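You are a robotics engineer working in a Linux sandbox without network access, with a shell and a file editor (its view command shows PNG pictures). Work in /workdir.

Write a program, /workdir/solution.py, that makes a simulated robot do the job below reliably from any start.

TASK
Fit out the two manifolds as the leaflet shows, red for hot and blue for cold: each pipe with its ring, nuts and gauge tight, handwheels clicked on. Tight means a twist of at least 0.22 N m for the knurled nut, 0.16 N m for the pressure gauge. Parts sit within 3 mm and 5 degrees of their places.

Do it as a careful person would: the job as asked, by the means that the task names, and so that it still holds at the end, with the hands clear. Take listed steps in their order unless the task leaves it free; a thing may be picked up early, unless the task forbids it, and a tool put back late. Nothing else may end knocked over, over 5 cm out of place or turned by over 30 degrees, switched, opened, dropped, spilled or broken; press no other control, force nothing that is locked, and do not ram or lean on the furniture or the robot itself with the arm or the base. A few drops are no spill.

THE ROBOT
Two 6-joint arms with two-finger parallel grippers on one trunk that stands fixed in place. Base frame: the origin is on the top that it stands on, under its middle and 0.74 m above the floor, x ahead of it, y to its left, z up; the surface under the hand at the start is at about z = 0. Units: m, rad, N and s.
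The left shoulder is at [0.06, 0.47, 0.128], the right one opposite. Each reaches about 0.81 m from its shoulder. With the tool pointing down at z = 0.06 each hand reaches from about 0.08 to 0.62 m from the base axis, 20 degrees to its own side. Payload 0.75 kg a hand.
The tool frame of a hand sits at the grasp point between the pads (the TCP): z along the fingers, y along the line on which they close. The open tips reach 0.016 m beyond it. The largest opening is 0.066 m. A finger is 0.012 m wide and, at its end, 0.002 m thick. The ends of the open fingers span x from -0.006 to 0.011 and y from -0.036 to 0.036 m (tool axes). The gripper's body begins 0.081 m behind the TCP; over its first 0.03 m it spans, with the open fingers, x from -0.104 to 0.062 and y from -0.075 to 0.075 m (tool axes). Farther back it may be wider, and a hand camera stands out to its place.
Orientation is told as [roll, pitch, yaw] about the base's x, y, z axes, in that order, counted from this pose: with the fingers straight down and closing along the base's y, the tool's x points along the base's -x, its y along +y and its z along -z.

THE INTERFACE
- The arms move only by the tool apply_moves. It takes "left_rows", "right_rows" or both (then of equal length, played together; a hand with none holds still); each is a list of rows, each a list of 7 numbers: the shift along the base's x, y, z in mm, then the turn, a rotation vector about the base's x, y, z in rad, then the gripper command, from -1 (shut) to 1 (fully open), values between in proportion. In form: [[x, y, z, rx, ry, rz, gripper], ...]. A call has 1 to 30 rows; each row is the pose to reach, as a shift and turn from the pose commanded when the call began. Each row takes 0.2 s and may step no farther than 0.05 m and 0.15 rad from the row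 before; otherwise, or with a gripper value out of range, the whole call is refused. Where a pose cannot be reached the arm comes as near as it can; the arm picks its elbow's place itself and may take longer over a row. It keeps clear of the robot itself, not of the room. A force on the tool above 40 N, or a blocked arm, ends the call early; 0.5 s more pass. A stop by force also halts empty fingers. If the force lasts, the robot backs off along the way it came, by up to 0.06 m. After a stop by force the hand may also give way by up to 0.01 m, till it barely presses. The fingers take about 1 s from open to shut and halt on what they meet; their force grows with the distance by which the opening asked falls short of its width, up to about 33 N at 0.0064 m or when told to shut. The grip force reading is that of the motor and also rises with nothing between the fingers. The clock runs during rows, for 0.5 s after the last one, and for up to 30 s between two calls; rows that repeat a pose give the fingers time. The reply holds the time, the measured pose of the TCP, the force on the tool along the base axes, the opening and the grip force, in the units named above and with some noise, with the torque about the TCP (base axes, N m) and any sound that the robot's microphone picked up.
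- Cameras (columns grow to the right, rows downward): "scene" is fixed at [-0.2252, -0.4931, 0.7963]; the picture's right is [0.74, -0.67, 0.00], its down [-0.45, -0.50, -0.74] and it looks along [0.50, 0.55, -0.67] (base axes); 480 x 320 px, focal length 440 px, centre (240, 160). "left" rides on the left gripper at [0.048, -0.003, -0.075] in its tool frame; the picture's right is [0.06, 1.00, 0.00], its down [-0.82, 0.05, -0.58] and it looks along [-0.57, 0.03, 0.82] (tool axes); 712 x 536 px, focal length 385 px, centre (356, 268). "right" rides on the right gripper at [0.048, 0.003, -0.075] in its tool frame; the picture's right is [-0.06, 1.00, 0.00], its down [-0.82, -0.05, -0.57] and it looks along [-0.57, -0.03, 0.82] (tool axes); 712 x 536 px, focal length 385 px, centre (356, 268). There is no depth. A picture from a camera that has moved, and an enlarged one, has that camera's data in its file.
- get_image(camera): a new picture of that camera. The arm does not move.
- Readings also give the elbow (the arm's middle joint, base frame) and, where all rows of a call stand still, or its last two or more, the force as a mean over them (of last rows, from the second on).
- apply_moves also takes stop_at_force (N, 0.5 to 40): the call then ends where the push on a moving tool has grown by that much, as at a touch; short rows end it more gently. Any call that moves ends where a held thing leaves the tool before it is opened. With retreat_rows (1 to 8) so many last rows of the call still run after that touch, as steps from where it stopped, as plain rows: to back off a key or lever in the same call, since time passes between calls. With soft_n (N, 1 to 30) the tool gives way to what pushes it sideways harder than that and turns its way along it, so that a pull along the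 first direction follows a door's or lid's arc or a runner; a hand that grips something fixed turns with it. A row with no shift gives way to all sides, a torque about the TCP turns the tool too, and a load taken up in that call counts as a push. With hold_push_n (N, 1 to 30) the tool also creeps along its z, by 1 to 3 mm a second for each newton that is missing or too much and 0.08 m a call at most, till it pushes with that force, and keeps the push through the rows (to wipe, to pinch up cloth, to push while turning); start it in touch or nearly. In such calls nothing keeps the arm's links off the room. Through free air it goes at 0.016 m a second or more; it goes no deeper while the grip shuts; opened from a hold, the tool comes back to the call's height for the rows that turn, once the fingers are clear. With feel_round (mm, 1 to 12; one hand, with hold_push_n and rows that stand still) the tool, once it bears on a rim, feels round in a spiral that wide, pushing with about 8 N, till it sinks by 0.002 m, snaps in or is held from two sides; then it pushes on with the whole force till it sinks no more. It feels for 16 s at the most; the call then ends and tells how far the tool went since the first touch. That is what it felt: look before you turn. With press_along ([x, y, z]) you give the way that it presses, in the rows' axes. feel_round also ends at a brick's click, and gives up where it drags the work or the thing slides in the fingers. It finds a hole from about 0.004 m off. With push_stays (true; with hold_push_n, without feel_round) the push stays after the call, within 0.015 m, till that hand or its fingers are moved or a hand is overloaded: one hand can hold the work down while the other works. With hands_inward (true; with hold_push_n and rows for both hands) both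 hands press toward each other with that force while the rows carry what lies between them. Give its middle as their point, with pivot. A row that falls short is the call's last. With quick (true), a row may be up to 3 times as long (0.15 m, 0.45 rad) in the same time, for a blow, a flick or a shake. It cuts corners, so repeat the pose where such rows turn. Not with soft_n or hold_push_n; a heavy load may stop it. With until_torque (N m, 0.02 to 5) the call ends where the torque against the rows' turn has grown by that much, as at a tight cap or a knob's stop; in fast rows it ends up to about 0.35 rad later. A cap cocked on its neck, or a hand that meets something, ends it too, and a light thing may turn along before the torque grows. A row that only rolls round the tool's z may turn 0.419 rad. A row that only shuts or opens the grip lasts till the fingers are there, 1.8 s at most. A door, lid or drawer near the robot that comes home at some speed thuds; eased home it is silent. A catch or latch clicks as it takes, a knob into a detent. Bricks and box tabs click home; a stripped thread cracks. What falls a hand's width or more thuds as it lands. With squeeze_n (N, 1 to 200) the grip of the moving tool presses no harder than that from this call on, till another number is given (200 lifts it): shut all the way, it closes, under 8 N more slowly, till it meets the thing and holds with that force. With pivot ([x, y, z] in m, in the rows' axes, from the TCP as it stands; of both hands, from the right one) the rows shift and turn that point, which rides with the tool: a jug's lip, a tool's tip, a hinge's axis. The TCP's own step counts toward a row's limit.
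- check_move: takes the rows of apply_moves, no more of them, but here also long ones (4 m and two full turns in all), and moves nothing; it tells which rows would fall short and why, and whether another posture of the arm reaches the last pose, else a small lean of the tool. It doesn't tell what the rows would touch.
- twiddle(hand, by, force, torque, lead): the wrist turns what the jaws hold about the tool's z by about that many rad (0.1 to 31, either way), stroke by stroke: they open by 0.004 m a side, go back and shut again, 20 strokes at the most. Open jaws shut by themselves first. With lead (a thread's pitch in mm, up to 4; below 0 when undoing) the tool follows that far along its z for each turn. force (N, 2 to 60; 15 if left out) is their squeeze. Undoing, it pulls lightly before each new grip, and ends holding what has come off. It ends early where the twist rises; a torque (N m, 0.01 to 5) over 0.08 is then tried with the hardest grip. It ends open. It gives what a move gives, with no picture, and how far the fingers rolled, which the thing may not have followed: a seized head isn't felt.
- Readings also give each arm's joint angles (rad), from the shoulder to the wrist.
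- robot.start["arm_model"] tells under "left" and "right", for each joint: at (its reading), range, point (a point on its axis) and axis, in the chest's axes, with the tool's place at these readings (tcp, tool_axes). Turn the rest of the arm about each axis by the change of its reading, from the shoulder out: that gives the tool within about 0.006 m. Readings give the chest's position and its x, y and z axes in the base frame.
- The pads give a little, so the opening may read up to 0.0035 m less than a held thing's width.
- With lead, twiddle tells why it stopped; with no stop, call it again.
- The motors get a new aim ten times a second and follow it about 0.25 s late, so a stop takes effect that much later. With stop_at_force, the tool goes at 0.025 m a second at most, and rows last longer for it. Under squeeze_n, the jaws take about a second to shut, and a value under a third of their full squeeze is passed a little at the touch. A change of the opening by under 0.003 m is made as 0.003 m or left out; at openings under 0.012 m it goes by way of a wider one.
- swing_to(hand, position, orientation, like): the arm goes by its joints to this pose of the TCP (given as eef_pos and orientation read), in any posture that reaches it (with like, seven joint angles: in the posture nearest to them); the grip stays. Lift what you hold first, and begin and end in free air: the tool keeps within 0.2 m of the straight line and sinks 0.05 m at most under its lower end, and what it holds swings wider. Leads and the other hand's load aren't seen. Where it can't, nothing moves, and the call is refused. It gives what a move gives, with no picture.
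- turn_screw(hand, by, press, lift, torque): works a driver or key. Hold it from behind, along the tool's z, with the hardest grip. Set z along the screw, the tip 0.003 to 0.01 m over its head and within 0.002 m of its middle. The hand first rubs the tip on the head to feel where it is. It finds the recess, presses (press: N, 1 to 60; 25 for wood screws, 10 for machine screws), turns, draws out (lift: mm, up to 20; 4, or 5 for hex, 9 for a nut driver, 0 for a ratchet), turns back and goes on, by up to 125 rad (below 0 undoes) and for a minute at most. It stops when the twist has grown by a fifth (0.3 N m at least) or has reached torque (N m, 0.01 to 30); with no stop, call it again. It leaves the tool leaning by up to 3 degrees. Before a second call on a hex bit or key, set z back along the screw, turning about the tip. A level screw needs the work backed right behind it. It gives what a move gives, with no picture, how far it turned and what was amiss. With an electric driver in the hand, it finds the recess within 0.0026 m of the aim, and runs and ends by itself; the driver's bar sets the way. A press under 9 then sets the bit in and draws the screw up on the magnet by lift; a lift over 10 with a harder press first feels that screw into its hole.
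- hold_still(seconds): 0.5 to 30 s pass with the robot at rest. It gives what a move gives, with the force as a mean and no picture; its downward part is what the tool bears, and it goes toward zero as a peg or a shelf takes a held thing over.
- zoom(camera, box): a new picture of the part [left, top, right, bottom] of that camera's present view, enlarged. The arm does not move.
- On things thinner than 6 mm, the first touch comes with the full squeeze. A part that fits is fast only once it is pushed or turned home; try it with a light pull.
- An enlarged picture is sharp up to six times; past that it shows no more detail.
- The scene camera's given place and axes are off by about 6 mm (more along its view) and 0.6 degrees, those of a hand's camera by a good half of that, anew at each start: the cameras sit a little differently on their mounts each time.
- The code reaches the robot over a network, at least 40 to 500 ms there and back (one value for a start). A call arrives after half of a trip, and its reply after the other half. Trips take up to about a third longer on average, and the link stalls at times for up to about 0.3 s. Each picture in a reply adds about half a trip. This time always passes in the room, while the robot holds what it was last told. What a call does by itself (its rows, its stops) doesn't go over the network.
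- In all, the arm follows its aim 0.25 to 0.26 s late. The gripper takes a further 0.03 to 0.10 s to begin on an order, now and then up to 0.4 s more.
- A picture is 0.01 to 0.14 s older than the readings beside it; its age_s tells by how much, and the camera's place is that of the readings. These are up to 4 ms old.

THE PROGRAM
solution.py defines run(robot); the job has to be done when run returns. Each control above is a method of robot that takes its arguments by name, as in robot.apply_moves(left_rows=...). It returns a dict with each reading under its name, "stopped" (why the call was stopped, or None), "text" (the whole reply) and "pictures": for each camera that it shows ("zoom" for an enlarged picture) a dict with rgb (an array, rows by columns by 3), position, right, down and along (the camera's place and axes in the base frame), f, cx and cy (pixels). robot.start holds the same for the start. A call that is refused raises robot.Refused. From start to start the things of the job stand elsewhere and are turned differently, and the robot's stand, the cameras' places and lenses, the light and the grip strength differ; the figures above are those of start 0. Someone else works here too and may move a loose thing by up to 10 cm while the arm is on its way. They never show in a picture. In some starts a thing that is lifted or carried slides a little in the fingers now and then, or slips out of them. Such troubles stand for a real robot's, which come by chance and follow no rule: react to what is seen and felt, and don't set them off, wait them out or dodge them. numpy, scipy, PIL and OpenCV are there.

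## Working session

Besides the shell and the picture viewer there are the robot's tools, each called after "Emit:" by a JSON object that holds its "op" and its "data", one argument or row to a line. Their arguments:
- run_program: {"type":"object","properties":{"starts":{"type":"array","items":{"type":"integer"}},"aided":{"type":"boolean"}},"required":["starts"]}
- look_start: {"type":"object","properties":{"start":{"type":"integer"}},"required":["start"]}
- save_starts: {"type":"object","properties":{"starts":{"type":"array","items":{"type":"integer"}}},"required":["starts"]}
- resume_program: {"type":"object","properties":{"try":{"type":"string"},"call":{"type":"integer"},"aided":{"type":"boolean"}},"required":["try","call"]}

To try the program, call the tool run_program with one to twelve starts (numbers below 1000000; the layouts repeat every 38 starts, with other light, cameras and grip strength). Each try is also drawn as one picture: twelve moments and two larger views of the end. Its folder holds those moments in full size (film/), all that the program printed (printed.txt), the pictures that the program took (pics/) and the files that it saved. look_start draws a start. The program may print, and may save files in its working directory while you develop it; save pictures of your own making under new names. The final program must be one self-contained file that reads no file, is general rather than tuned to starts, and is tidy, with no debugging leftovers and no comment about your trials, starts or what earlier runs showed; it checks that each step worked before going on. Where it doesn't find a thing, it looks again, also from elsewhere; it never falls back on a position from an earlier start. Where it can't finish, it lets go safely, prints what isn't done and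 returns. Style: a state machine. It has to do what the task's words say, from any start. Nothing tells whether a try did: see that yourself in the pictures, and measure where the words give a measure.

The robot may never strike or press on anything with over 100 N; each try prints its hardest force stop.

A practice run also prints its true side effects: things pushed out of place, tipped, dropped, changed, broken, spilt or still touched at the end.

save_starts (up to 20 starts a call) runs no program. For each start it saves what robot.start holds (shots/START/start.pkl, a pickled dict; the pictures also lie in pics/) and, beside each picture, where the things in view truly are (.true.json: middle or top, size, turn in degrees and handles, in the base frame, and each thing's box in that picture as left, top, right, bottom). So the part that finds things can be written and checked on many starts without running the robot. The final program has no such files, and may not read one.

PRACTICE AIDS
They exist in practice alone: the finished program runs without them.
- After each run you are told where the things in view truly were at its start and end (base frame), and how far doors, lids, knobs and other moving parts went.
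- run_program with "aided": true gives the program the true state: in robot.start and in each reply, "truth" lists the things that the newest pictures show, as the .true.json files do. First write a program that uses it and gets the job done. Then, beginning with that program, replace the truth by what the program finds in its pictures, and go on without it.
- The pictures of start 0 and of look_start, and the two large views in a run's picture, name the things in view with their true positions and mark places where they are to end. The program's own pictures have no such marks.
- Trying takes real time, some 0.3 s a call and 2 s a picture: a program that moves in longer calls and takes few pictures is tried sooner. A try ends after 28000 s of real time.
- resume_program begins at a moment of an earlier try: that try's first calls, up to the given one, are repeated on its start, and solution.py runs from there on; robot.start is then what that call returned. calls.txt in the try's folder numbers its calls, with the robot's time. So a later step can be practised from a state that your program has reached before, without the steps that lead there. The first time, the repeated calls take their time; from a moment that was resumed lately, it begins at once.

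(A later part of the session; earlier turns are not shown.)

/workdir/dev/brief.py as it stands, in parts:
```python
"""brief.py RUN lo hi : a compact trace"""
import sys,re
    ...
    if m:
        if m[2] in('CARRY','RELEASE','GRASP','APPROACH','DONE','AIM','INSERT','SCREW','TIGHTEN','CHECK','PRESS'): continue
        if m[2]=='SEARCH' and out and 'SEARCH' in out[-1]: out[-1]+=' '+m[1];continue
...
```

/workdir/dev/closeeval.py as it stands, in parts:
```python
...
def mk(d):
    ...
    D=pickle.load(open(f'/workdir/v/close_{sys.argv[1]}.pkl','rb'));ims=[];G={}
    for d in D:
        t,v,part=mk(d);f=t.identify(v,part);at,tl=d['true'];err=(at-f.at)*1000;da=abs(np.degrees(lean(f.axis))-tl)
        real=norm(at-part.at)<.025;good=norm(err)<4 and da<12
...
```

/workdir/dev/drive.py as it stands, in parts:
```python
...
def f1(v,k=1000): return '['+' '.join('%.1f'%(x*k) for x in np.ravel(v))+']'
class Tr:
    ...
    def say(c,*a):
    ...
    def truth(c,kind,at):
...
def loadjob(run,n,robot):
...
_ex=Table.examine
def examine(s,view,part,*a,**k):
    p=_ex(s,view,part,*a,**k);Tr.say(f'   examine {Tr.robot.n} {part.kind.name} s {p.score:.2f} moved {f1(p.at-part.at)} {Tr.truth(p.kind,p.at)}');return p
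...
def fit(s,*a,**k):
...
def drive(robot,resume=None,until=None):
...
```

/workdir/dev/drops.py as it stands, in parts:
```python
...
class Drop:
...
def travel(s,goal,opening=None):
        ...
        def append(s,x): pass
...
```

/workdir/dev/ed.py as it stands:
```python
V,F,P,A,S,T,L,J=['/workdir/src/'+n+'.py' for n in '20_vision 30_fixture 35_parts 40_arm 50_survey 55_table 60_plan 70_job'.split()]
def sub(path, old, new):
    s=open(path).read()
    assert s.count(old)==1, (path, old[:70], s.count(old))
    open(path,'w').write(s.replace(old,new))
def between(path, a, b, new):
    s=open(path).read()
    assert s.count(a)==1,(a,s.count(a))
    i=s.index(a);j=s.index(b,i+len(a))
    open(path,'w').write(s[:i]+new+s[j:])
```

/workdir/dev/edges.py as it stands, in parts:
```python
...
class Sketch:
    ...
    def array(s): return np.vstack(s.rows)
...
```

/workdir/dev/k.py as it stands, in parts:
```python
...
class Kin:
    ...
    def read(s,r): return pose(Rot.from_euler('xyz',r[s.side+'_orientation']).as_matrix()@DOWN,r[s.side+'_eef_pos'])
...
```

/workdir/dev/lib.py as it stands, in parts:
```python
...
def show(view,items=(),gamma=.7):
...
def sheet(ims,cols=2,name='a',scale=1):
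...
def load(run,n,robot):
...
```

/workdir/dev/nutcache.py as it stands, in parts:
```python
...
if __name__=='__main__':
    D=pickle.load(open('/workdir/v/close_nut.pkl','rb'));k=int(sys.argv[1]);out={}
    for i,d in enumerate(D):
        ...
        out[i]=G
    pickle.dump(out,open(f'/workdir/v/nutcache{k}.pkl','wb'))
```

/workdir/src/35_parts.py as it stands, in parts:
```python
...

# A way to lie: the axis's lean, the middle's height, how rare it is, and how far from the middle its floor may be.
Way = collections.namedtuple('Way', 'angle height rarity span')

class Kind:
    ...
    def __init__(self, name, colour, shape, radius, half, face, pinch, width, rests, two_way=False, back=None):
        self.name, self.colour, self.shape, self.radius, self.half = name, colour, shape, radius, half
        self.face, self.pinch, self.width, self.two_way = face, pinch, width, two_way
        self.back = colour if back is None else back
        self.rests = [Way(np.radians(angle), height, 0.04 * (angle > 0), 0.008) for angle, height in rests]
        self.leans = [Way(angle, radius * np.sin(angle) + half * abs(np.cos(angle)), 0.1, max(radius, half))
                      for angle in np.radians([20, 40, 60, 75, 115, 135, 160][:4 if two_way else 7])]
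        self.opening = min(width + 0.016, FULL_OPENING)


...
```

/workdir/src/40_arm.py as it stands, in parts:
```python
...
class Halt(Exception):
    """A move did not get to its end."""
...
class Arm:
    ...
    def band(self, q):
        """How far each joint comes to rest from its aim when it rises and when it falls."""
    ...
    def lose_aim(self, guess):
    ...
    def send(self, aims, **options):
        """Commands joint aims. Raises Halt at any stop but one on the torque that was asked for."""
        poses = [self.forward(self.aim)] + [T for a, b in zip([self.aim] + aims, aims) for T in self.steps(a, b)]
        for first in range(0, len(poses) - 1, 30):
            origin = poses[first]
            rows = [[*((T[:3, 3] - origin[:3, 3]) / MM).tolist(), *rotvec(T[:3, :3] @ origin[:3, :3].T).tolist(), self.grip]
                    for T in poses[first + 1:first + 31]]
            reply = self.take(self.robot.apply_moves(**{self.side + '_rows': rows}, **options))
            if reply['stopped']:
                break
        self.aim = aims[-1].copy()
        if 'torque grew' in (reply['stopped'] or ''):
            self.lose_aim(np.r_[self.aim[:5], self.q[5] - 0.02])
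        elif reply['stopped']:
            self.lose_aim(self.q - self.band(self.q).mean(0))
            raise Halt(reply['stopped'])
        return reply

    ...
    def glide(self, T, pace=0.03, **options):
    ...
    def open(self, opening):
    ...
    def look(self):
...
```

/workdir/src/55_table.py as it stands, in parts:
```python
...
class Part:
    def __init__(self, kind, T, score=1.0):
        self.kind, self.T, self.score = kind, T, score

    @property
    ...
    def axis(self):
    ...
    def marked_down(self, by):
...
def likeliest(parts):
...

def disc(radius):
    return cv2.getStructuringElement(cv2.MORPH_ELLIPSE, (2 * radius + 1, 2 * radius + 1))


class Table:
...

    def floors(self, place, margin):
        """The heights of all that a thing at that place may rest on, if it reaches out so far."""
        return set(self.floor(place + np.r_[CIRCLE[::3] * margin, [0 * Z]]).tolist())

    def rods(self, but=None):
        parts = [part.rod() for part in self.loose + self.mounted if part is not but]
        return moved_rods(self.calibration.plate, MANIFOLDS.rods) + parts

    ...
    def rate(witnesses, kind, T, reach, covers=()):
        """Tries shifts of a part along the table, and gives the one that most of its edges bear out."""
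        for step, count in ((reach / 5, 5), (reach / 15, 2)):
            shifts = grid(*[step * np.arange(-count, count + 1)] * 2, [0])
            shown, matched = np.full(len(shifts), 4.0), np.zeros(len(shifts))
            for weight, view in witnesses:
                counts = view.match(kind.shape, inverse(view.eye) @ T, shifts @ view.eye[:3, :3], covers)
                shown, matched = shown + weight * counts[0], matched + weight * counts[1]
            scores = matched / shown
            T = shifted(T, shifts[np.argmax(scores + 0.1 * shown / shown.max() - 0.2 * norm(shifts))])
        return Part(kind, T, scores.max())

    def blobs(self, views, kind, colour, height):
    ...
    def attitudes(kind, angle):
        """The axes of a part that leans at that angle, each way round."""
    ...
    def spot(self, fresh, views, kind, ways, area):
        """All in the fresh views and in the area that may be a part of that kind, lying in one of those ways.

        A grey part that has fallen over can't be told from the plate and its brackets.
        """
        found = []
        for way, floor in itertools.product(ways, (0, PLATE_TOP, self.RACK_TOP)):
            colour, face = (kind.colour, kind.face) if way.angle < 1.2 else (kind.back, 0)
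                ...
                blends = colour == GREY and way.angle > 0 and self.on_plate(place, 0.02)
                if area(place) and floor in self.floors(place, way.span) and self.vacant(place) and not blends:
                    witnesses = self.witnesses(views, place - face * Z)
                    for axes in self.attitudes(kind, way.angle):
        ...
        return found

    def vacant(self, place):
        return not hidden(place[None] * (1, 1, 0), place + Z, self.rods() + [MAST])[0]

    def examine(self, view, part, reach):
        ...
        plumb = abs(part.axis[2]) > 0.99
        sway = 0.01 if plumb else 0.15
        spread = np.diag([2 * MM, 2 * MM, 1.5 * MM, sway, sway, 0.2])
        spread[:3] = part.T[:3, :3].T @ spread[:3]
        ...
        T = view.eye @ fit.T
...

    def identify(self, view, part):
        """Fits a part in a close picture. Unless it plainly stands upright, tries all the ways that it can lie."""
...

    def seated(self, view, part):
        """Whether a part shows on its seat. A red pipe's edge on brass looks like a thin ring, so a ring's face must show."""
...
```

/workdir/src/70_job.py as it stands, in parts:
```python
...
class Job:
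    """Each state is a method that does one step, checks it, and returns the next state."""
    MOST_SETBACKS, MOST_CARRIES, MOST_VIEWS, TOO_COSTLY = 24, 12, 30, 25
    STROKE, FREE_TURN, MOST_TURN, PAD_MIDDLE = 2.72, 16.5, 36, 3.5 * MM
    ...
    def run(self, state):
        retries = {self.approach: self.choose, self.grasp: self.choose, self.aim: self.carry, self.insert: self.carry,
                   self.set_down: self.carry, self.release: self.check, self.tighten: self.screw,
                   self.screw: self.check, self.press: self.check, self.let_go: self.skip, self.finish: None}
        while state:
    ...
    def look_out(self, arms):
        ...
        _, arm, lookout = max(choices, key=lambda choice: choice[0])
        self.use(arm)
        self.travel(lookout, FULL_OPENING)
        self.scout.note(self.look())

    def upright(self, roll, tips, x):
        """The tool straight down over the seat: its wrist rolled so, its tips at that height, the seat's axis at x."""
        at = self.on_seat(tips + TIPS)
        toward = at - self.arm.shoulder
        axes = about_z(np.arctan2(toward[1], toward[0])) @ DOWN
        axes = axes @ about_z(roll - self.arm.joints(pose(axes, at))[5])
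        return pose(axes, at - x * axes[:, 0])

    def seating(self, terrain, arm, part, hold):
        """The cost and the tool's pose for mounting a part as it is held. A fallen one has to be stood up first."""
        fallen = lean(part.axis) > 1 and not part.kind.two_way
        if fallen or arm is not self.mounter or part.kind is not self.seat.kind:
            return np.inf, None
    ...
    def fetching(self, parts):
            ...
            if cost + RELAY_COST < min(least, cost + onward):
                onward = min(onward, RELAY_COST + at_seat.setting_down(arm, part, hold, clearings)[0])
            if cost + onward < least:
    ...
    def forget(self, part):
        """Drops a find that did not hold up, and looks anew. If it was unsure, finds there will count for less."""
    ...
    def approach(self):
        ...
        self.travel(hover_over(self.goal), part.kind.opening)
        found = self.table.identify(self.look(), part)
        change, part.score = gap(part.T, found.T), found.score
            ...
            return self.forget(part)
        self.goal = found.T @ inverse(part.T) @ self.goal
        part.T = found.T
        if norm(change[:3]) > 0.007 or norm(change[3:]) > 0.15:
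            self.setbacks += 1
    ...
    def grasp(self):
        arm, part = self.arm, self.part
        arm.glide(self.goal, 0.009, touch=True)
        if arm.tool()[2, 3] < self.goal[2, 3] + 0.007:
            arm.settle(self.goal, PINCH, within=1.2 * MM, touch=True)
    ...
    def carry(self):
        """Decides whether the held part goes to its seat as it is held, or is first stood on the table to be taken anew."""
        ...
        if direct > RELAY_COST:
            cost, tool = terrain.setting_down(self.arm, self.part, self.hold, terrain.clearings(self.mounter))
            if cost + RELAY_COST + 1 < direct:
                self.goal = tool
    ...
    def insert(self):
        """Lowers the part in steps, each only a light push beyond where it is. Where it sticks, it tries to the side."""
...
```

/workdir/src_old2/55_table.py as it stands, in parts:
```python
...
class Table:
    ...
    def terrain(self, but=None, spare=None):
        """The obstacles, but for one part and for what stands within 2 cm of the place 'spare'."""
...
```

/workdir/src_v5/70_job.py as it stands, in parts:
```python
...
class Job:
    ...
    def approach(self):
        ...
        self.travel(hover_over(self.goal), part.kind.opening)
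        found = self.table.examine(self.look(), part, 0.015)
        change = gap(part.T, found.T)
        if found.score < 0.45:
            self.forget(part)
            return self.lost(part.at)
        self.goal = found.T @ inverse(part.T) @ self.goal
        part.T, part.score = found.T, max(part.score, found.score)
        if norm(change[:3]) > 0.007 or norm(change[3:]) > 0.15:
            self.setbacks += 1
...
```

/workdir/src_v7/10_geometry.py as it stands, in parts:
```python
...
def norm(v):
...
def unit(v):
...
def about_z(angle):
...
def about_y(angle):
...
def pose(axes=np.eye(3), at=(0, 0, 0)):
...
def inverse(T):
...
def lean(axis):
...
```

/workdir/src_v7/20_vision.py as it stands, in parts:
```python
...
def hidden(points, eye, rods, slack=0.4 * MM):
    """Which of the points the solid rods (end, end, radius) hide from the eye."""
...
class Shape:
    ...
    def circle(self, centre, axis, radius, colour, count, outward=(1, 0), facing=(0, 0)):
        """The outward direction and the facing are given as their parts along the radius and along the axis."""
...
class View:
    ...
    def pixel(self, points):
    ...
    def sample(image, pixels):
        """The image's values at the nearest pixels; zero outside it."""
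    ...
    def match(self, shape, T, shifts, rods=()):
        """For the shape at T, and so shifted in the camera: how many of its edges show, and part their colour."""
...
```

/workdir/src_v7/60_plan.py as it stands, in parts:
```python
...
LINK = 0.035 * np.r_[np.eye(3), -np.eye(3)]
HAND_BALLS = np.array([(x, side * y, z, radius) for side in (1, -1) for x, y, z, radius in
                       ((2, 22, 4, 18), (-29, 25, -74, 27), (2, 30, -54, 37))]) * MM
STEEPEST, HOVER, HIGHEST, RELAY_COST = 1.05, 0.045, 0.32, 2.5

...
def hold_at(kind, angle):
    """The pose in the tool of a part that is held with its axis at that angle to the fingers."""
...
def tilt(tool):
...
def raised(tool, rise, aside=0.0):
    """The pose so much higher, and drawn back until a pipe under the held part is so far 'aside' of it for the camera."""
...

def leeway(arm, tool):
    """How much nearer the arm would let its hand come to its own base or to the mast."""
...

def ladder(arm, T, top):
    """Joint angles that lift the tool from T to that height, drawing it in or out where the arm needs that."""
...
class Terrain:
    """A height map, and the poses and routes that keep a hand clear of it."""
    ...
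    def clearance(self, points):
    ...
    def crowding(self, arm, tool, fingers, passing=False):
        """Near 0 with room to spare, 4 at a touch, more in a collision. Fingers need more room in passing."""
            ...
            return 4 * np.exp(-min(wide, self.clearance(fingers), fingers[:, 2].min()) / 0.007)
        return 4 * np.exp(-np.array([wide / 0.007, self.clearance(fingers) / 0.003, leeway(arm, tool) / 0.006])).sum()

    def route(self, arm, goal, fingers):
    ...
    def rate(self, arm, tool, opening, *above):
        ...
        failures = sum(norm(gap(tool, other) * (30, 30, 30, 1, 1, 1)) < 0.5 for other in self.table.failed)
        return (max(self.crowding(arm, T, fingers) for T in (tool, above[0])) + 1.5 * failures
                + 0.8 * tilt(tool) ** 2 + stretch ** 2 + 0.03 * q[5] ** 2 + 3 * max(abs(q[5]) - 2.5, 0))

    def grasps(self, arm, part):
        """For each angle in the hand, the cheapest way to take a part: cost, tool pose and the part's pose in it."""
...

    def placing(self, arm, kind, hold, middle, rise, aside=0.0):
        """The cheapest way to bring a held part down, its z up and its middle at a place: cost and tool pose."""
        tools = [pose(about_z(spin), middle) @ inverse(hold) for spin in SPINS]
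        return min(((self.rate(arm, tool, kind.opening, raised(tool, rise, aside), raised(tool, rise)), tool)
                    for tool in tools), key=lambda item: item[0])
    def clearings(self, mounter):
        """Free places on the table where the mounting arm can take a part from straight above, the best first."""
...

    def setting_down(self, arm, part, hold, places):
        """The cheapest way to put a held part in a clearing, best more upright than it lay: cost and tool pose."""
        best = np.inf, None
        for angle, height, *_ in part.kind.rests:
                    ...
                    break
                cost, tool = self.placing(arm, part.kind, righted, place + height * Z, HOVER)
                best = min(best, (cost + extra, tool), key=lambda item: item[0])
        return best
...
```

```bash
cd /workdir/dev; cat > nuttune.py <<'E'
from closeeval import *
D=pickle.load(open('/workdir/v/close_nut.pkl','rb'));C={}
for k in (0,1): C.update(pickle.load(open(f'/workdir/v/nutcache{k}.pkl','rb')))
def score(g,w=float(sys.argv[1]),ws=float(sys.argv[2])):
    a,c,s,side=g['streak'];ratio=a/(a+c+1e-6);lying=abs(g['T'][2,2])<.9
    if not lying: return (g['rough']+g['share'])/2
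    return w*g['rough']+(1-w)*g['share']-ws*(side>.6)*max(ratio-.25,0)
ims=[];rows=[]
for i in sorted(C):
    d=D[i];at,tl=d['true']
    if tl!=90: continue
    nm,r,g=max(C[i],key=lambda x:score(x[2]));err=(at-g['T'][:3,3])*1000;a,c,s,side=g['streak']
    rows.append((norm(err),score(g),r))
    t,v,part=mk(d);cc=v.pixel(carry(inverse(v.eye),g['T'][:3,3])).astype(int);im=np.pad(show(v,[(part.kind.shape,inverse(v.eye)@g['T'])]),((200,200),(200,200),(0,0)));R_=int(.024*v.f/norm(v.eye[:3,3]-g['T'][:3,3])*1.15)
    top=v.pixel(carry(inverse(v.eye)@g['T'],.02*Z)).astype(int)+200;cv2.circle(im,tuple(top.tolist()),4,(255,0,0),-1)
    im=cv2.resize(im[max(cc[1]+200-R_,0):cc[1]+200+R_,max(cc[0]+200-R_,0):cc[0]+200+R_],(170,170),interpolation=cv2.INTER_AREA)
    cv2.putText(im,f"{i} r{r} {g['rough']:.2f} {g['share']:.2f} {a/(a+c):.2f} e{norm(err):.0f}",(1,11),0,.37,(255,255,0),1);ims.append(im)
rows=np.array(rows);print(len(rows),'good',(rows[:,0]<2.5).sum(),np.percentile(rows[:,1],[0,10,50,100]),'ranks',np.bincount(rows[:,2].astype(int)))
sheet(ims[:40] if len(sys.argv)<4 else ims[40:],8)
E
python nuttune.py .3 .8
```

```text
70 good 46 [0.44 0.59 0.66 0.83] ranks [25  9 11  4  7  3  2  1  1  1  2  2  0  0  0  2]
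```

View /workdir/v/a.png

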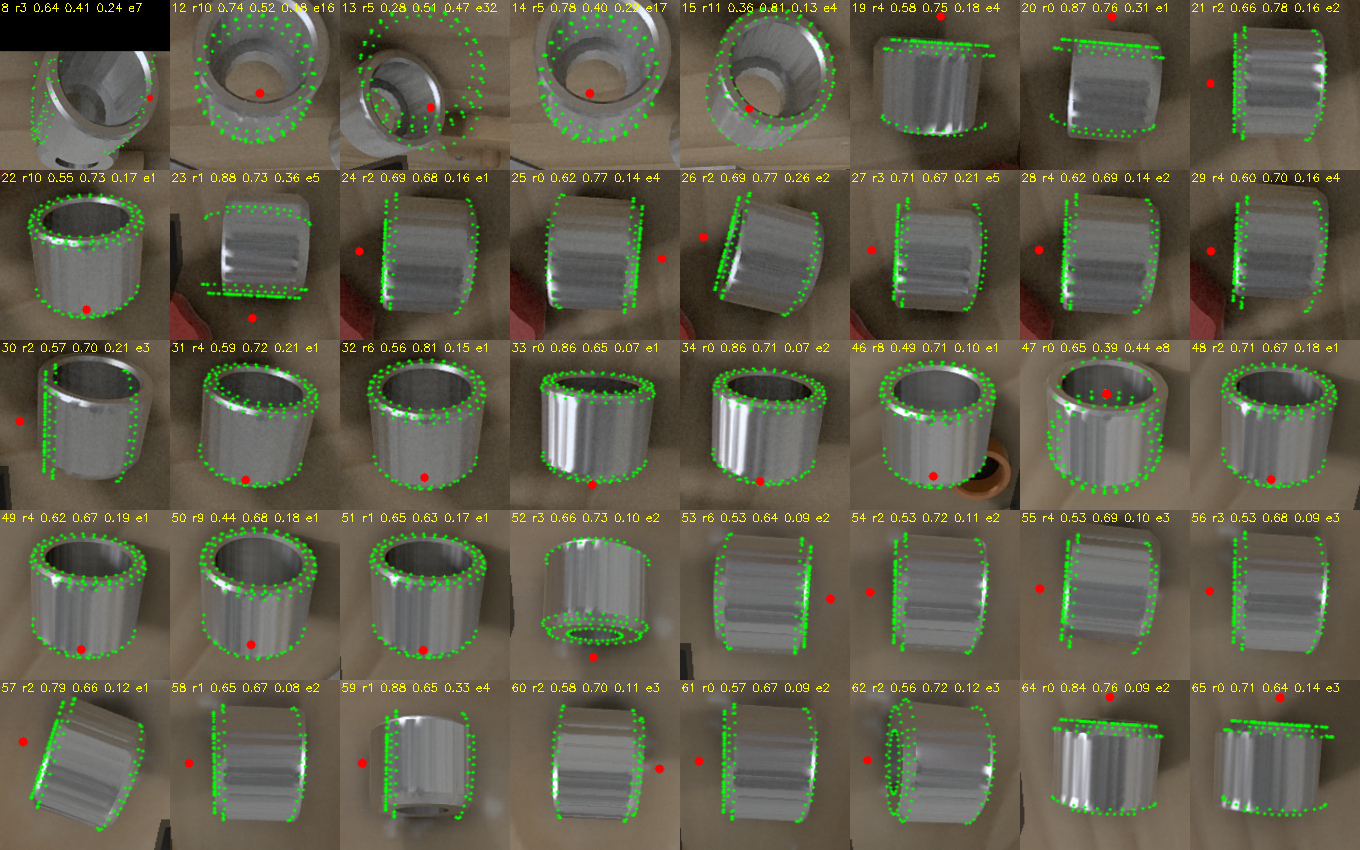

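```bash
cd /workdir/dev; cat > /tmp/r.py <<'E'
import sys;sys.path.insert(0,'/workdir/dev')
from drive import *
import re
class R: n=0;last={'time':0}
Tr.robot=R;os.environ['S']='choose'
job,st=loadjob('038_start207',274,R);a=job.mounter;job.table.loose=[];job.table.ground*=0
job.calibration.place=np.array([2.,2,0]);job.table.holes=[];t=Terrain(job.table)
for kind in (NUT,GAUGE,WHEELS[RED]):
  way=kind.rests[-2]
  for reach in (.28,.35,.45,.52):
    at=a.shoulder*(1,1,0)+about_z(-1.0)@(reach,0,way.height);row=[]
    for az in np.arange(0,181,30):
        p=Part(kind,pose(about_z(-1.0+np.radians(az))@about_y(way.angle),at));best=np.inf
        for c,tool,hold in t.grasps(a,p):
            if tilt(hold)<STEEPEST: best=min(best,c+t.placing(a,kind,hold,at*(1,1,0)+kind.half*Z,HOVER)[0])
        # cost of laying it so from upside-down
        lay=np.inf
        for ang in np.arange(-3,3.01,.2):
            if abs(ang)>np.pi-STEEPEST:
                for sp in (0,np.pi):
                    tool=p.T@pose(about_z(sp))@inverse(hold_at(kind,ang))
                    if tilt(tool)<STEEPEST: lay=min(lay,t.rate(a,tool,kind.opening,raised(tool,HOVER)))
        row.append('%4.1f/%4.1f'%(best,lay))
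    print(kind.name[:5],reach,' '.join(row))
low={}
for f in glob.glob('/workdir/runs/03[1-7]_*/trace.txt'):
    st=None
    for l in open(f):
        m=re.match(r'(\d+) t\d+ (\w+)',l)
        if m: st=m[2];first=True
        m=re.match(r'   examine (\d+) (.*?) s (\S+).* tilt (\d+)',l)
        if m and st=='APPROACH' and first:
            first=False
            if m[4]=='0': low.setdefault(m[2].split()[-1],[]).append(float(m[3]))
for k,v in low.items(): v=np.array(v);print(k,len(v),np.histogram(v,[0,.3,.45,.55,.6,.65,.7,1])[0])
E
python /tmp/r.py
```

```text
nut 0.28  3.1/ inf  3.1/ 0.5  3.1/ 0.4  3.2/ 0.4  3.2/ 0.4  7.7/ 0.4  inf/ 0.4
nut 0.35  3.1/ inf  3.1/ 0.5  3.1/ 0.4  2.9/ 0.4  3.1/ 0.4  6.9/ 0.4  inf/ 0.4
nut 0.45  inf/ inf  6.9/ 0.4  3.0/ 0.5  2.9/ 0.4  2.9/ 0.4  6.8/ 0.5  inf/ inf
nut 0.52  inf/ inf  inf/ 0.4  inf/ 0.5  2.9/ 0.5  2.9/ inf  6.8/ inf 352.6/ inf
gauge 0.28  1.7/ inf  1.7/ 0.5  1.7/ 0.4  1.7/ 0.4  1.7/ 0.4  3.0/ 0.4  inf/ 0.4
gauge 0.35  1.7/ inf  1.7/ 0.4  1.7/ 0.4  1.7/ 0.4  1.7/ 0.4  2.2/ 0.4  inf/ 0.4
gauge 0.45  inf/ inf  2.5/ 0.4  1.7/ 0.4  1.7/ 0.4  1.7/ 0.4  2.2/ 0.4 52.2/ inf
gauge 0.52  inf/ 0.4  inf/ 0.4  inf/ 0.4  1.7/ 0.4  1.7/ inf  1.7/ inf 52.2/ inf
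red h 0.28  0.8/ inf  0.8/ inf  0.8/ 2.0  0.8/ 2.0  0.8/ 2.3  0.9/37.8  7.7/37.8
red h 0.35  0.8/ inf  0.8/ inf  0.8/ 1.6  0.8/ 1.6  0.8/ 1.9  0.9/37.8  7.7/ inf
red h 0.45  1.2/ inf  1.2/ inf  0.8/ 1.6  0.8/ 1.6  0.8/ 1.6  0.8/ inf  7.7/ inf
red h 0.52  7.8/ inf  7.2/ inf  2.2/ 1.5  0.7/ 1.5  0.8/ inf  0.8/ inf  0.8/ inf
pipe 171 [  1   1   0   0   0   2 167]
ring 164 [  2   1   0   0   0   0 161]
nut 224 [  5   0   0   1   1   1 216]
handwheel 108 [  3   0   0   0   0   0 105]
gauge 53 [ 2  0  0  0  0  0 51]
```

```bash
cd /workdir/dev; cp -r ../src ../src_v8; python - <<'E'
from ed import *
# --- plan
sub(L,'''HAND_BALLS = np.array([(x, side * y, z, radius) for side in (1, -1) for x, y, z, radius in
                       ((2, 22, 4, 18), (-29, 25, -74, 27), (2, 30, -54, 37))]) * MM
''','''HAND_BALLS = np.array([(2, 4, 4, 18), (-29, 7, -74, 27), (2, 12, -54, 37)]) * MM
''')
between(L,'def leeway(','def ladder(','''def leeway(arm, tool, opening):
    """How much nearer the arm would let its fingers come to its own base or to the mast."""
    balls = np.array([carry(tool, (HAND_BALLS[:, :3] + Y * max(opening, 0.037) / 2) * (1, side, 1)) for side in (1, -1)])
    return min((norm(balls - centre) - HAND_BALLS[:, 3]).min() - radius
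               for centre, radius in (((*arm.shoulder[:2], 0.054), 0.105), (0.042 * Z, 0.049)))


''')
sub(L,'''        return 4 * np.exp(-np.array([wide / 0.007, self.clearance(fingers) / 0.003, leeway(arm, tool) / 0.006])).sum()
''','''        return 4 * np.exp(-np.array([wide / 0.007, self.clearance(fingers) / 0.003])).sum()
''')
sub(L,'''        return (max(self.crowding(arm, T, fingers) for T in (tool, above[0])) + 1.5 * failures
                + 0.8 * tilt(tool) ** 2 + stretch ** 2 + 0.03 * q[5] ** 2 + 3 * max(abs(q[5]) - 2.5, 0))
''','''        crowding = max(self.crowding(arm, T, fingers) + 4 * np.exp(-leeway(arm, T, opening) / 0.006)
                       for T in (tool, above[0]))
        roll = 0.03 * q[5] ** 2 + 3 * max(abs(q[5]) - 2.5, 0)
        return crowding + 1.5 * failures + 0.8 * tilt(tool) ** 2 + stretch ** 2 + roll

    def close_ups(self, arm, place):
        """Two poses from which to look down at a place from close by, about a quarter turn apart."""
        tools = [pose(about_z(spin) @ about_y(angle) @ DOWN, place) @ pose(at=(0.025, 0, -0.075))
                 for spin in SPINS for angle in (-0.4, 0, 0.4)]
        chosen = []
        for cost, tool in sorted(((self.rate(arm, T, FULL_OPENING, T), T) for T in tools), key=lambda item: item[0]):
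            if cost < 3 and len(chosen) < 2 and all(abs(tool[:3, 1] @ other[:3, 1]) < 0.4 for other in chosen):
                chosen.append(tool)
        return chosen
''')
sub(L,'''    def placing(self, arm, kind, hold, middle, rise, aside=0.0):''','''    def placing(self, arm, kind, hold, middle, rise, aside=0.0, spins=SPINS):''')
sub(L,'''inverse(hold) for spin in SPINS]
        return min(''','''inverse(hold) for spin in spins]
        return min(''')
sub(L,'''    def setting_down(self, arm, part, hold, places):
        """The cheapest way to put a held part in a clearing, best more upright than it lay: cost and tool pose."""
''','''    def setting_down(self, arm, part, hold, places, mounter):
        """The cheapest way to put a held part in a clearing, best more upright than it lay: cost and tool pose.

        On its side it is laid across the mounting arm's reach, as that arm can stand it up only from there.
        """
''')
sub(L,'''                cost, tool = self.placing(arm, part.kind, righted, place + height * Z, HOVER)
''','''                axis, outward = (inverse(righted) @ hold)[:3, 2], unit((place - mounter.shoulder) * (1, 1, 0))
                spins = [spin for spin in SPINS if abs(outward @ about_z(spin) @ axis) < 0.5]
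                cost, tool = self.placing(arm, part.kind, righted, place + height * Z, HOVER, spins=spins)
''')
sub(J,'at_seat.setting_down(arm, part, hold, clearings)[0])','at_seat.setting_down(arm, part, hold, clearings, self.mounter)[0])')
sub(J,'''            cost, tool = terrain.setting_down(self.arm, self.part, self.hold, terrain.clearings(self.mounter))
''','''            clearings = terrain.clearings(self.mounter)
            cost, tool = terrain.setting_down(self.arm, self.part, self.hold, clearings, self.mounter)
''')
# --- arm
sub(A,'''            if reply['stopped']:
                break
''','''            trouble = reply['stopped'] or 'out of reach' * ('out of reach' in reply['text'])
            if trouble:
                break
''')
sub(A,'''        if 'torque grew' in (reply['stopped'] or ''):''','''        if 'torque grew' in trouble:''')
sub(A,'''        elif reply['stopped']:
            self.lose_aim(self.q - self.band(self.q).mean(0))
            raise Halt(reply['stopped'])''','''        elif trouble:
            self.lose_aim(self.q - self.band(self.q).mean(0))
            raise Halt(trouble)''')
# --- table
sub(T,'''    def __init__(self, kind, T, score=1.0):
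        self.kind, self.T, self.score = kind, T, score
''','''    """'score' is how well the pictures bear a find out; 'inspected' tells that it has just been looked at all round."""

    def __init__(self, kind, T, score=1.0):
        self.kind, self.T, self.score, self.inspected = kind, T, score, False
''')
sub(T,'''def disc(radius):''','''def mottle(view, part):
    """A nut on its side shows streaks along its axis. From 0 to 1, how much of its shading goes against that."""
    eye = carry(inverse(part.T), view.eye[:3, 3])
    if part.kind is not NUT or abs(part.axis[2]) > 0.9 or abs(unit(eye)[2]) > 0.8:
        return 0.0
    side = np.array([NUT.radius * about_z(np.arctan2(eye[1], eye[0]) + angle)[:, 0] for angle in np.linspace(-0.55, 0.55, 13)])
    points = carry(inverse(view.eye) @ part.T, side + np.linspace(-0.007, 0.007, 9)[:, None, None] * Z)
    light = np.log(view.sample(view.raw, view.pixel(points)).sum(-1) + 25.0)
    along, around = light.std(0).mean(), light.std(1).mean()
    return max(along / (along + around + 1e-6) - 0.3, 0) / 0.7


def disc(radius):''')
sub(T,'''        return Part(kind, T, scores.max())
''','''        part = Part(kind, T, scores.max())
        return part.marked_down(max([mottle(view, part) for _, view in witnesses[:2]], default=0))
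''')
sub(T,'''                if area(place) and floor in self.floors(place, way.span) and self.vacant(place) and not blends:
''','''                if area(place) and floor in self.floors(place, way) and self.vacant(place) and not blends:
''')
between(T,'    def floors(','    def rods(self','''    def floors(self, place, way, but=None):
        """The heights of all that a part at that place may rest on, lying that way. To lean, it needs a prop."""
        floors = set(self.floor(place + np.r_[CIRCLE[::3] * way.span, [0 * Z]]).tolist())
        return () if way.leaning and len(floors) == 1 and self.vacant(place, way.span, but) else floors

''')
between(T,'    def vacant(','    def examine(','''    def vacant(self, place, margin=0.0, but=None):
        rods = [(a, b, radius + margin) for a, b, radius in self.rods(but) + [MAST]]
        return not hidden(place[None] * (1, 1, 0), place + Z, rods)[0]

''')
sub(T,"sway = 0.01 if plumb else 0.15","sway = 0.01 if plumb else 0.03 if part.inspected else 0.15")
between(T,'    def identify(','    def seated(','''    def identify(self, views, part):
        """Tries all the ways that a part can lie on close pictures of it."""
        kind, guesses, witnesses = part.kind, [], [(1.5, view) for view in views]
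        for way in kind.rests + kind.leans:
            for floor in self.floors(part.at, way, part):
                tries = [self.rate(witnesses, kind, pose(axes, (*part.at[:2], floor + way.height)), 0.015)
                         for axes in self.attitudes(kind, way.angle)]
                guesses += [(guess, way.rarity) for guess in likeliest(tries)[:2 if way.leaning else 6]]
        guesses.sort(key=lambda item: item[1] - item[0].score)
        found = []
        for guess, rarity in [(part, 0.03 * (not part.upright))] + guesses[:12]:
            fits = likeliest(self.examine(view, guess, 0.015 if guess is part else 0.005) for view in views)
            found.append(Part(kind, fits[0].T, np.mean([fit.score for fit in fits]) - rarity))
        return likeliest(found)[0]

''')
sub(P,'''# A way to lie: the axis's lean, the middle's height, how rare it is, and how far from the middle its floor may be.
Way = collections.namedtuple('Way', 'angle height rarity span')''','''# A way to lie: the axis's lean, the middle's height, how rare it is, how far from the middle the part may touch down,
# and whether it leans on something.
Way = collections.namedtuple('Way', 'angle height rarity span leaning')''')
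sub(P,"0.04 * (angle > 0), 0.008) for","0.04 * (angle > 0), 0.008, False) for")
sub(P,"0.1, max(radius, half))","0.1, max(radius, half), True)")
# --- job
sub(J,'''        self.use(arm)
        return self.approach

''','''        self.use(arm)
        return self.approach if self.part.upright or self.part.inspected else self.inspect

    def inspect(self):
        """Looks down at a fallen or doubtful part from two sides, to tell how it lies."""
        part, views = self.part, []
        for tool in Terrain(self.table).close_ups(self.arm, part.at):
            self.travel(tool, FULL_OPENING)
            views.append(self.look())
        found = self.table.identify(views, part) if views else part
        if found.score < 0.52:
            return self.forget(part)
        part.T, part.score, part.inspected = found.T, found.score, True
        return self.choose

''')
between(J,'''        found = self.table.identify(self.look(), part)''','''        self.goal = found.T @''','''        found = self.table.examine(self.look(), part, 0.015)
        if found.score < (0.3 if part.inspected else 0.65):
            return self.forget(part) if part.inspected else self.inspect
        change = gap(part.T, found.T)
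''')
sub(J,'''        part.T = found.T
        if norm(change''','''        part.T, part.score = found.T, max(part.score, found.score)
        if norm(change''')
sub(J,'''        arm, part = self.arm, self.part
        arm.glide(self.goal, 0.009, touch=True)''','''        arm, part = self.arm, self.part
        part.inspected = False
        arm.glide(self.goal, 0.009, touch=True)''')
sub(J,'''        retries = {self.approach: self.choose, self.grasp: self.choose, self.aim: self.carry, self.insert: self.carry,
                   self.set_down: self.carry, self.release: self.check, self.tighten: self.screw,
                   self.screw: self.check, self.press: self.check, self.let_go: self.skip, self.finish: None}''',
'''        retries = {self.inspect: self.choose, self.approach: self.choose, self.grasp: self.choose,
                   self.set_down: self.carry, self.aim: self.carry, self.insert: self.carry, self.release: self.check,
                   self.screw: self.check, self.tighten: self.screw, self.press: self.check,
                   self.let_go: self.skip, self.finish: None}''')
sub(J,"MOST_SETBACKS, MOST_CARRIES, MOST_VIEWS, TOO_COSTLY = 24,","MOST_SETBACKS, MOST_CARRIES, MOST_VIEWS, TOO_COSTLY = 30,")
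E
cat drive.py
```

```text
"""Dev driver: runs the Job with a log, a trace file (with truth, if aided) and saved states."""
import lib
from lib import *
import traceback,gzip,resource
NAME={'pipe':'pipe stub','ring':'copper ring','nut':'knurled nut','handwheel':'valve handwheel','gauge':'pressure gauge'}
SHARED={id(o):f's{i}' for i,o in enumerate(list(SEATS)+[RING,NUT,GAUGE,*PIPES.values(),*WHEELS.values()])}
UNSHARED={f's{i}':o for i,o in enumerate(list(SEATS)+[RING,NUT,GAUGE,*PIPES.values(),*WHEELS.values()])}
def f1(v,k=1000): return '['+' '.join('%.1f'%(x*k) for x in np.ravel(v))+']'
class Tr:
    f=None;job=None;robot=None;Y=None
    @classmethod
    def say(c,*a):
        if c.f: print(*a,file=c.f,flush=True)
    @classmethod
    def W(c):
        """true base frame -> my frame"""
        return c.job.calibration.plate@pose(at=(-.315,.225-c.Y,0))
    @classmethod
    def truth(c,kind,at):
        tr=getattr(c.robot,'truth',None) or []
        if c.Y is None or not tr: return ''
        ts=[(carry(c.W(),t['centre'])-at,t) for t in tr if t['name']==NAME[kind.name.split()[-1]]]
        if not ts: return 'T:none'
        d,t=min(ts,key=lambda x:norm(x[0]));return f"T-me {f1(d)} tilt {t['tilt']}"
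class P(pickle.Pickler):
    def persistent_id(s,o):
        if isinstance(o,(Logged,Replay)): return 'robot'
        if id(o) in SHARED: return SHARED[id(o)]
        if o is Tr.job.table.cells: return 'cells'
        if o is Tr.job.scout.shown: return 'shown'
def savejob(job,state):
    os.makedirs('states',exist_ok=True);views=job.scout.views
    if state not in ('search',): job.scout.views=[]
    smp=[a.camera.sample for a in job.arms]
    for a in job.arms: a.camera.sample=None
    with gzip.open(f'states/{job.robot.n:04d}_{state}.pkl','wb',1) as f: P(f).dump((job,Tr.Y))
    job.scout.views=views
    for a,s in zip(job.arms,smp): a.camera.sample=s
UPGRADE={"job.arms":{"clicked":False}}
def loadjob(run,n,robot):
    path=sorted(glob.glob(f"/workdir/runs/{run}/states/{n:04d}_{os.environ.get(chr(83),chr(42))}.pkl"),key=os.path.getmtime)[-1]
    class U(pickle.Unpickler):
        def persistent_load(s,i):
            if i=='robot': return robot
            if i=='cells': return grid(*(Table.CORNER[k]+Table.CELL*np.arange(Table.SIZE[k]) for k in (0,1)),[0])
            return UNSHARED.get(i)
    job,Tr.Y=U(gzip.open(path)).load()
    start=pickle.load(open(f'/workdir/runs/{run}/first.pkl','rb'))
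    for a in job.arms:
        v=View(start['pictures'][a.side]);a.camera.mask_fingers(v,.066);a.camera.sample=v
    for k,v in UPGRADE.items():
        for o in eval(k): [o.__dict__.setdefault(a,b) for a,b in v.items()]
    job.scout.shown=Scout(job.table,job.arms).shown;Tr.job=job;job.first=start
    return job,path.split('/')[-1][5:-4]
STATES='wake find_plate survey search choose approach grasp carry set_down aim insert release screw tighten press check done let_go skip finish'.split()
def wrapstate(name):
    fn=getattr(Job,name)
    def w(s):
        r=s.robot;t0=time.process_time()
        if Tr.Y is None:
            ys=[t['centre'][1] for t in getattr(r,'truth',None) or [] if t['name']=='pipe stub' and abs(t['centre'][2]-.044)<.002]
            if ys: Tr.Y=min((.315,.365,.415,.465),key=lambda y:abs(y-np.median(ys)))
        if Tr.f and name in ('choose','search','carry','screw','press') and isinstance(r,Logged): savejob(s,name)
        Tr.say(f"{r.n} t{r.last['time']:.0f} {name.upper()} {s.arm.side[0]} {s.seats[0].name if s.seats and name=='choose' else ''}")
        try: nxt=fn(s)
        except Halt as e: Tr.say(f'   !! HALT {r.n} {e}');Tr.events.append(f'{r.n}:{name}:{str(e)[-28:] if len(str(e))<40 else str(e)[28:70]}');raise
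        except r.Refused as e: Tr.say(f'   !! REFUSED {r.n} {e}');Tr.events.append(f'{r.n}:{name}:REFUSED {str(e)[:80]}');raise
        Tr.cpu[name]=Tr.cpu.get(name,0)+time.process_time()-t0
        a=s.arm
        if name=='search':
            for p in s.table.loose: 
                if not hasattr(p,'told'): p.told=1;Tr.say(f'   found {p.kind.name} {f1(p.at)} lean {lean(p.axis):.1f} s {p.score:.2f}')
        if name=='choose' and nxt==s.approach: Tr.say(f'   {a.side} {f1(s.part.at)} tilt {tilt(s.goal):.2f} q {f1(a.backward(s.goal),1)} crowd {Terrain(s.table,but=s.part).crowding(a,s.goal,finger_points(s.part.kind.opening)):.1f}')
        if name=='grasp' and s.hold is None: Tr.say(f'   MISSED w {a.opening}')
        elif name=='grasp': Tr.say(f'   miss {f1(gap(s.goal,a.tool())[:3])} w {a.opening} hold {f1(s.hold[:3,3])}')
        if name=='aim' and nxt==s.insert: Tr.say(f'   entry {f1(s.entry-s.on_seat(s.seat.meets))} slack {f1(a.slack[:3])} tilt {tilt(s.goal):.2f} q5 {a.q[5]:.1f}')
        if name=='insert': Tr.say(f'   foot {f1(carry(a.tool(),s.held_point(0))-s.on_seat(s.seat.lands))} F {a.push}')
        if nxt and (nxt.__name__ in ('search','skip') and name not in('survey','search') or nxt.__name__ in('set_down','carry') and name!='grasp'): Tr.events.append(f'{r.n}:{name}>{nxt.__name__}')
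        return nxt
    w.__name__=name;setattr(Job,name,w)
Tr.events=[];Tr.cpu={}
for _n in STATES: wrapstate(_n)
_ex=Table.examine
def examine(s,view,part,*a,**k):
    p=_ex(s,view,part,*a,**k);Tr.say(f'   examine {Tr.robot.n} {part.kind.name} s {p.score:.2f} moved {f1(p.at-part.at)} {Tr.truth(p.kind,p.at)}');return p
Table.examine=examine
_rh=Job.refit_hold
def refit_hold(s,view):
    b=s.hold;Tr.fits=[];ok=_rh(s,view);g=gap(b,s.hold)
    Tr.say(f"   hold {Tr.robot.n} share {max(f.share for f in Tr.fits):.2f} shift {f1(s.hold[:3,3]-b[:3,3])} turn {norm(g[3:5])*57.3:.1f} {Tr.truth(s.part.kind,(s.arm.tool()@s.hold)[:3,3])}");return ok
Job.refit_hold=refit_hold
_fit=View.fit;Tr.fits=[]
def fit(s,*a,**k):
    f=_fit(s,*a,**k);Tr.fits=Tr.fits[-20:]+[f];return f
View.fit=fit
_si=Calibration.sight
def sight(s,view,*a):
    ok=_si(s,view,*a);f=Tr.fits[-1]
    if Tr.f and not ok and f.found>40: Tr.say(f'   nosight {Tr.robot.n} {f.found} {f.share:.2f}')
    return ok
Calibration.sight=sight
_roll=Arm.roll
def roll(s,angle,*a,**k):
    r=_roll(s,angle,*a,**k)
    if k: Tr.say(f'   stroke to {s.q[5]:.2f} w {s.opening} off {f1(s.tool()[:3,3]-Tr.job.on_seat(0))}')
    elif s.grip<-.9: Tr.f and print(f' {s.twist:.2f}',end='',file=Tr.f)
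    return r
Arm.roll=roll
def drive(robot,resume=None,until=None):
    robot=Logged(robot,resume[1] if resume else 0);Tr.robot=robot;Tr.f=open('trace.txt','w')
    try:
        if resume: job,state=loadjob(*resume[:2],robot);state=resume[2] if len(resume)>2 else state;first=job.__dict__.pop('first')
        else: job=Tr.job=Job(robot);state='wake';first=robot.start
        pickle.dump({'pictures':{k:first['pictures'][k] for k in('left','right')}},open('first.pkl','wb'))
        if until: job.seats=job.seats[:until] if isinstance(until,int) else [s for s in job.seats if until(s)]
        job.run(getattr(job,state))
    except Exception as e: print("CRASH",repr(e)[:200]);Tr.say(traceback.format_exc())
    print('t',robot.last['time'],'calls',robot.n,'left',len(job.seats),'undone',len(job.undone),'|'.join(Tr.events)[:500])
    Tr.say('cpu',{k:round(v) for k,v in Tr.cpu.items()},'MB',resource.getrusage(0).ru_maxrss//1024)
```

```bash
cd /workdir/dev; python - <<'E'
from ed import *
sub(T,'''    """A nut on its side shows streaks along its axis. From 0 to 1, how much of its shading goes against that."""
    eye = carry(inverse(part.T), view.eye[:3, 3])
    if part.kind is not NUT or abs(part.axis[2]) > 0.9 or abs(unit(eye)[2]) > 0.8:
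        return 0.0
    side = np.array([NUT.radius * about_z(np.arctan2(eye[1], eye[0]) + angle)[:, 0] for angle in np.linspace(-0.55, 0.55, 13)])
    points = carry(inverse(view.eye) @ part.T, side + np.linspace(-0.007, 0.007, 9)[:, None, None] * Z)
    light = np.log(view.sample(view.raw, view.pixel(points)).sum(-1) + 25.0)
''','''    """From close by, a nut on its side shows streaks along its axis. From 0 to 1, how much its shading belies that."""
    eye = carry(inverse(part.T), view.eye[:3, 3])
    if part.kind is not NUT or abs(part.axis[2]) > 0.9 or abs(unit(eye)[2]) > 0.8 or norm(eye) > 0.22:
        return 0.0
    angles = np.arctan2(eye[1], eye[0]) + np.linspace(-0.55, 0.55, 13)[:, None]
    side = NUT.radius * (np.cos(angles) * X + np.sin(angles) * Y) + np.linspace(-0.007, 0.007, 9)[:, None, None] * Z
    pixels = view.pixel(carry(inverse(view.eye) @ part.T, side))
    light = np.log(view.sample(cv2.blur(view.raw, (3, 3)), pixels).sum(-1) + 25.0)
''')
sub(J,'''        found = self.table.identify(views, part) if views else part
        if found.score < 0.52:
            return self.forget(part)
        part.T, part.score, part.inspected = found.T, found.score, True
        return self.choose
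''','''        found = self.table.identify(views, part) if views else part
        part.T, part.score, part.inspected = found.T, found.score, True
        return self.choose if found.score > 0.52 else self.forget(part)
''')
sub(J,'''        if found.score < (0.3 if part.inspected else 0.65):
            return self.forget(part) if part.inspected else self.inspect
''','''        if found.score < 0.65 and not part.inspected:
            return self.inspect
        if found.score < 0.3:
            self.table.failed.append(self.goal)
            return self.forget(part)
''')
D='/workdir/dev/drive.py'
sub(D,'UPGRADE={"job.arms":{"clicked":False}}','UPGRADE={"job.arms":{"clicked":False},"job.table.loose":{"inspected":False}}')
sub(D,"choose approach grasp","choose inspect approach grasp")
sub(D,"        if name=='grasp' and s.hold is None","        if name=='inspect': Tr.say(f'   inspected {s.part.kind.name} {f1(s.part.at)} lean {lean(s.part.axis)*57.3:.0f} az {np.arctan2(*s.part.axis[1::-1])*57.3:.0f} s {s.part.score:.2f} {Tr.truth(s.part.kind,s.part.at)}')\n        if name=='grasp' and s.hold is None")
sub(D,"p=_ex(s,view,part,*a,**k);Tr.say(","p=_ex(s,view,part,*a,**k)\n    if sys._getframe(1).f_code.co_name!='<genexpr>': Tr.say(")
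sub(D,"{Tr.truth(p.kind,p.at)}');return p","{Tr.truth(p.kind,p.at)}')\n    return p")
sub(D,"nxt.__name__ in('set_down','carry') and name!='grasp')","nxt.__name__ in('set_down','carry','inspect') and name!='grasp')")
s=open('closeeval.py').read().replace("t.identify(v,part)","t.identify([v],part)").replace("    for d in D:\n","    for d in D[int(sys.argv[2])::int(sys.argv[3])]:\n        if d['true'][1]==0 and len(G.get(0,[]))>4: continue\n");open('closeeval.py','w').write(s)
s=open('brief.py').read().replace("'APPROACH',","'APPROACH','INSPECT',");open('brief.py','w').write(s)
E
(python closeeval.py gauge 0 2 > /tmp/g.txt 2>&1 & sleep 5; python closeeval.py nut 0 1 > /tmp/n.txt 2>&1; wait); cat /tmp/g.txt /tmp/n.txt
```

```text
('038_start206', 65, 68) prior 180 true 180 found 180 s 0.45 [ 5. -1.  0.]
('038_start206', 87, 89) prior 180 true 180 found 180 s 0.43 [ 3. -1.  1.]
('038_start208', 209, 212) prior 90 true 155 found 54 s 0.57 [-6.  1.  7.]
0 5 good 5 scores [0.82 0.85 0.86 0.91]
180 9 good 8 scores [0.43 0.54 0.72 0.83]
junk 2 good 0 scores [0.26 0.27 0.29 0.32]
90 21 good 21 scores [0.62 0.69 0.83 0.89]
60 17 good 17 scores [0.72 0.74 0.78 0.9 ]
150 1 good 0 scores [0.57 0.57 0.57 0.57]
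('038_start201', 166, 169) prior 180 true 90 found 115 s 0.52 [-6. -3. -5.]
('038_start201', 216, 219) prior 180 true 90 found 105 s 0.59 [-15.   4.   4.]
('038_start201', 252, 255) prior 180 true 90 found 104 s 0.55 [-16.   5.   4.]
('038_start201', 306, 308) prior 180 true -1 found 180 s 0.88 [8836. 8787. 8988.]
('038_start201', 308, 310) prior 180 true -1 found 180 s 0.86 [8836. 8787. 8988.]
('038_start201', 370, 372) prior 85 true 90 found 95 s 0.64 [3. 4. 0.]
('038_start201', 378, 380) prior 88 true 90 found 86 s 0.65 [ 0.  1. -5.]
('038_start201', 380, 382) prior 100 true 90 found 88 s 0.62 [-1.  0. -5.]
('038_start201', 382, 384) prior 89 true 90 found 92 s 0.63 [ 1. -4. -4.]
('038_start204', 209, 211) prior 90 true 90 found 180 s 0.48 [-2.  4.  6.]
('038_start204', 233, 235) prior 99 true 90 found 90 s 0.52 [0. 0. 1.]
('038_start204', 326, 328) prior 93 true 90 found 88 s 0.67 [ 1.  0. -4.]
('038_start207', 448, 450) prior 90 true 90 found 90 s 0.49 [-2.  1.  3.]
('038_start207', 458, 460) prior 90 true 90 found 180 s 0.47 [-0.  2.  4.]
0 5 good 5 scores [0.83 0.85 0.87 0.91]
90 69 good 59 scores [0.47 0.57 0.6  0.8 ]
junk 3 good 0 scores [0.35 0.55 0.86 0.88]
180 3 good 3 scores [0.57 0.67 0.82 0.84]
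```

```bash
cd /workdir; cat solution.py; cat dev/smoke.py; diff <(cat src_v8/*) <(cat src/*) | grep -c '^[<>]'; grep -n "def inspect" -A32 src/70_job.py
```

```text
import sys,os;sys.path.insert(0,'/workdir/dev')
def run(robot):
    n=int(os.getcwd().split('start')[-1])
    if 200<=n<300:
        import drops;drops.tumble(robot,n,drops.NUT if n%3==0 else drops.GAUGE)
    else:
        from drive import drive;drive(robot)
"""smoke.py RUN n : replays a run's replies against the present code up to call n (or until the calls differ)"""
from drive import *
import drive
os.makedirs('/tmp/x',exist_ok=True);os.chdir('/tmp/x')
r=Replay(sys.argv[1]);r.truth=None;Tr.robot=r;job=Tr.job=Job(r);Tr.f=sys.stdout;st=job.wake
try:
    while r.n<int(sys.argv[2]): st=st()
except Exception as e: print(traceback.format_exc()[-600:])
156
244:    def inspect(self):
245-        """Looks down at a fallen or doubtful part from two sides, to tell how it lies."""
246-        part, views = self.part, []
247-        for tool in Terrain(self.table).close_ups(self.arm, part.at):
248-            self.travel(tool, FULL_OPENING)
249-            views.append(self.look())
250-        found = self.table.identify(views, part) if views else part
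251-        part.T, part.score, part.inspected = found.T, found.score, True
252-        return self.choose if found.score > 0.52 else self.forget(part)
253-
254-    def approach(self):
255-        """Looks at the part from just above it."""
256-        part = self.part
257-        self.travel(hover_over(self.goal), part.kind.opening)
258-        found = self.table.examine(self.look(), part, 0.015)
259-        if found.score < 0.65 and not part.inspected:
260-            return self.inspect
261-        if found.score < 0.3:
262-            self.table.failed.append(self.goal)
263-            return self.forget(part)
264-        change = gap(part.T, found.T)
265-        self.goal = found.T @ inverse(part.T) @ self.goal
266-        part.T, part.score = found.T, max(part.score, found.score)
267-        if norm(change[:3]) > 0.007 or norm(change[3:]) > 0.15:
268-            self.setbacks += 1
269-            return self.choose
270-        return self.grasp
271-
272-    def grasp(self):
273-        arm, part = self.arm, self.part
274-        part.inspected = False
275-        arm.glide(self.goal, 0.009, touch=True)
276-        if arm.tool()[2, 3] < self.goal[2, 3] + 0.007:
```

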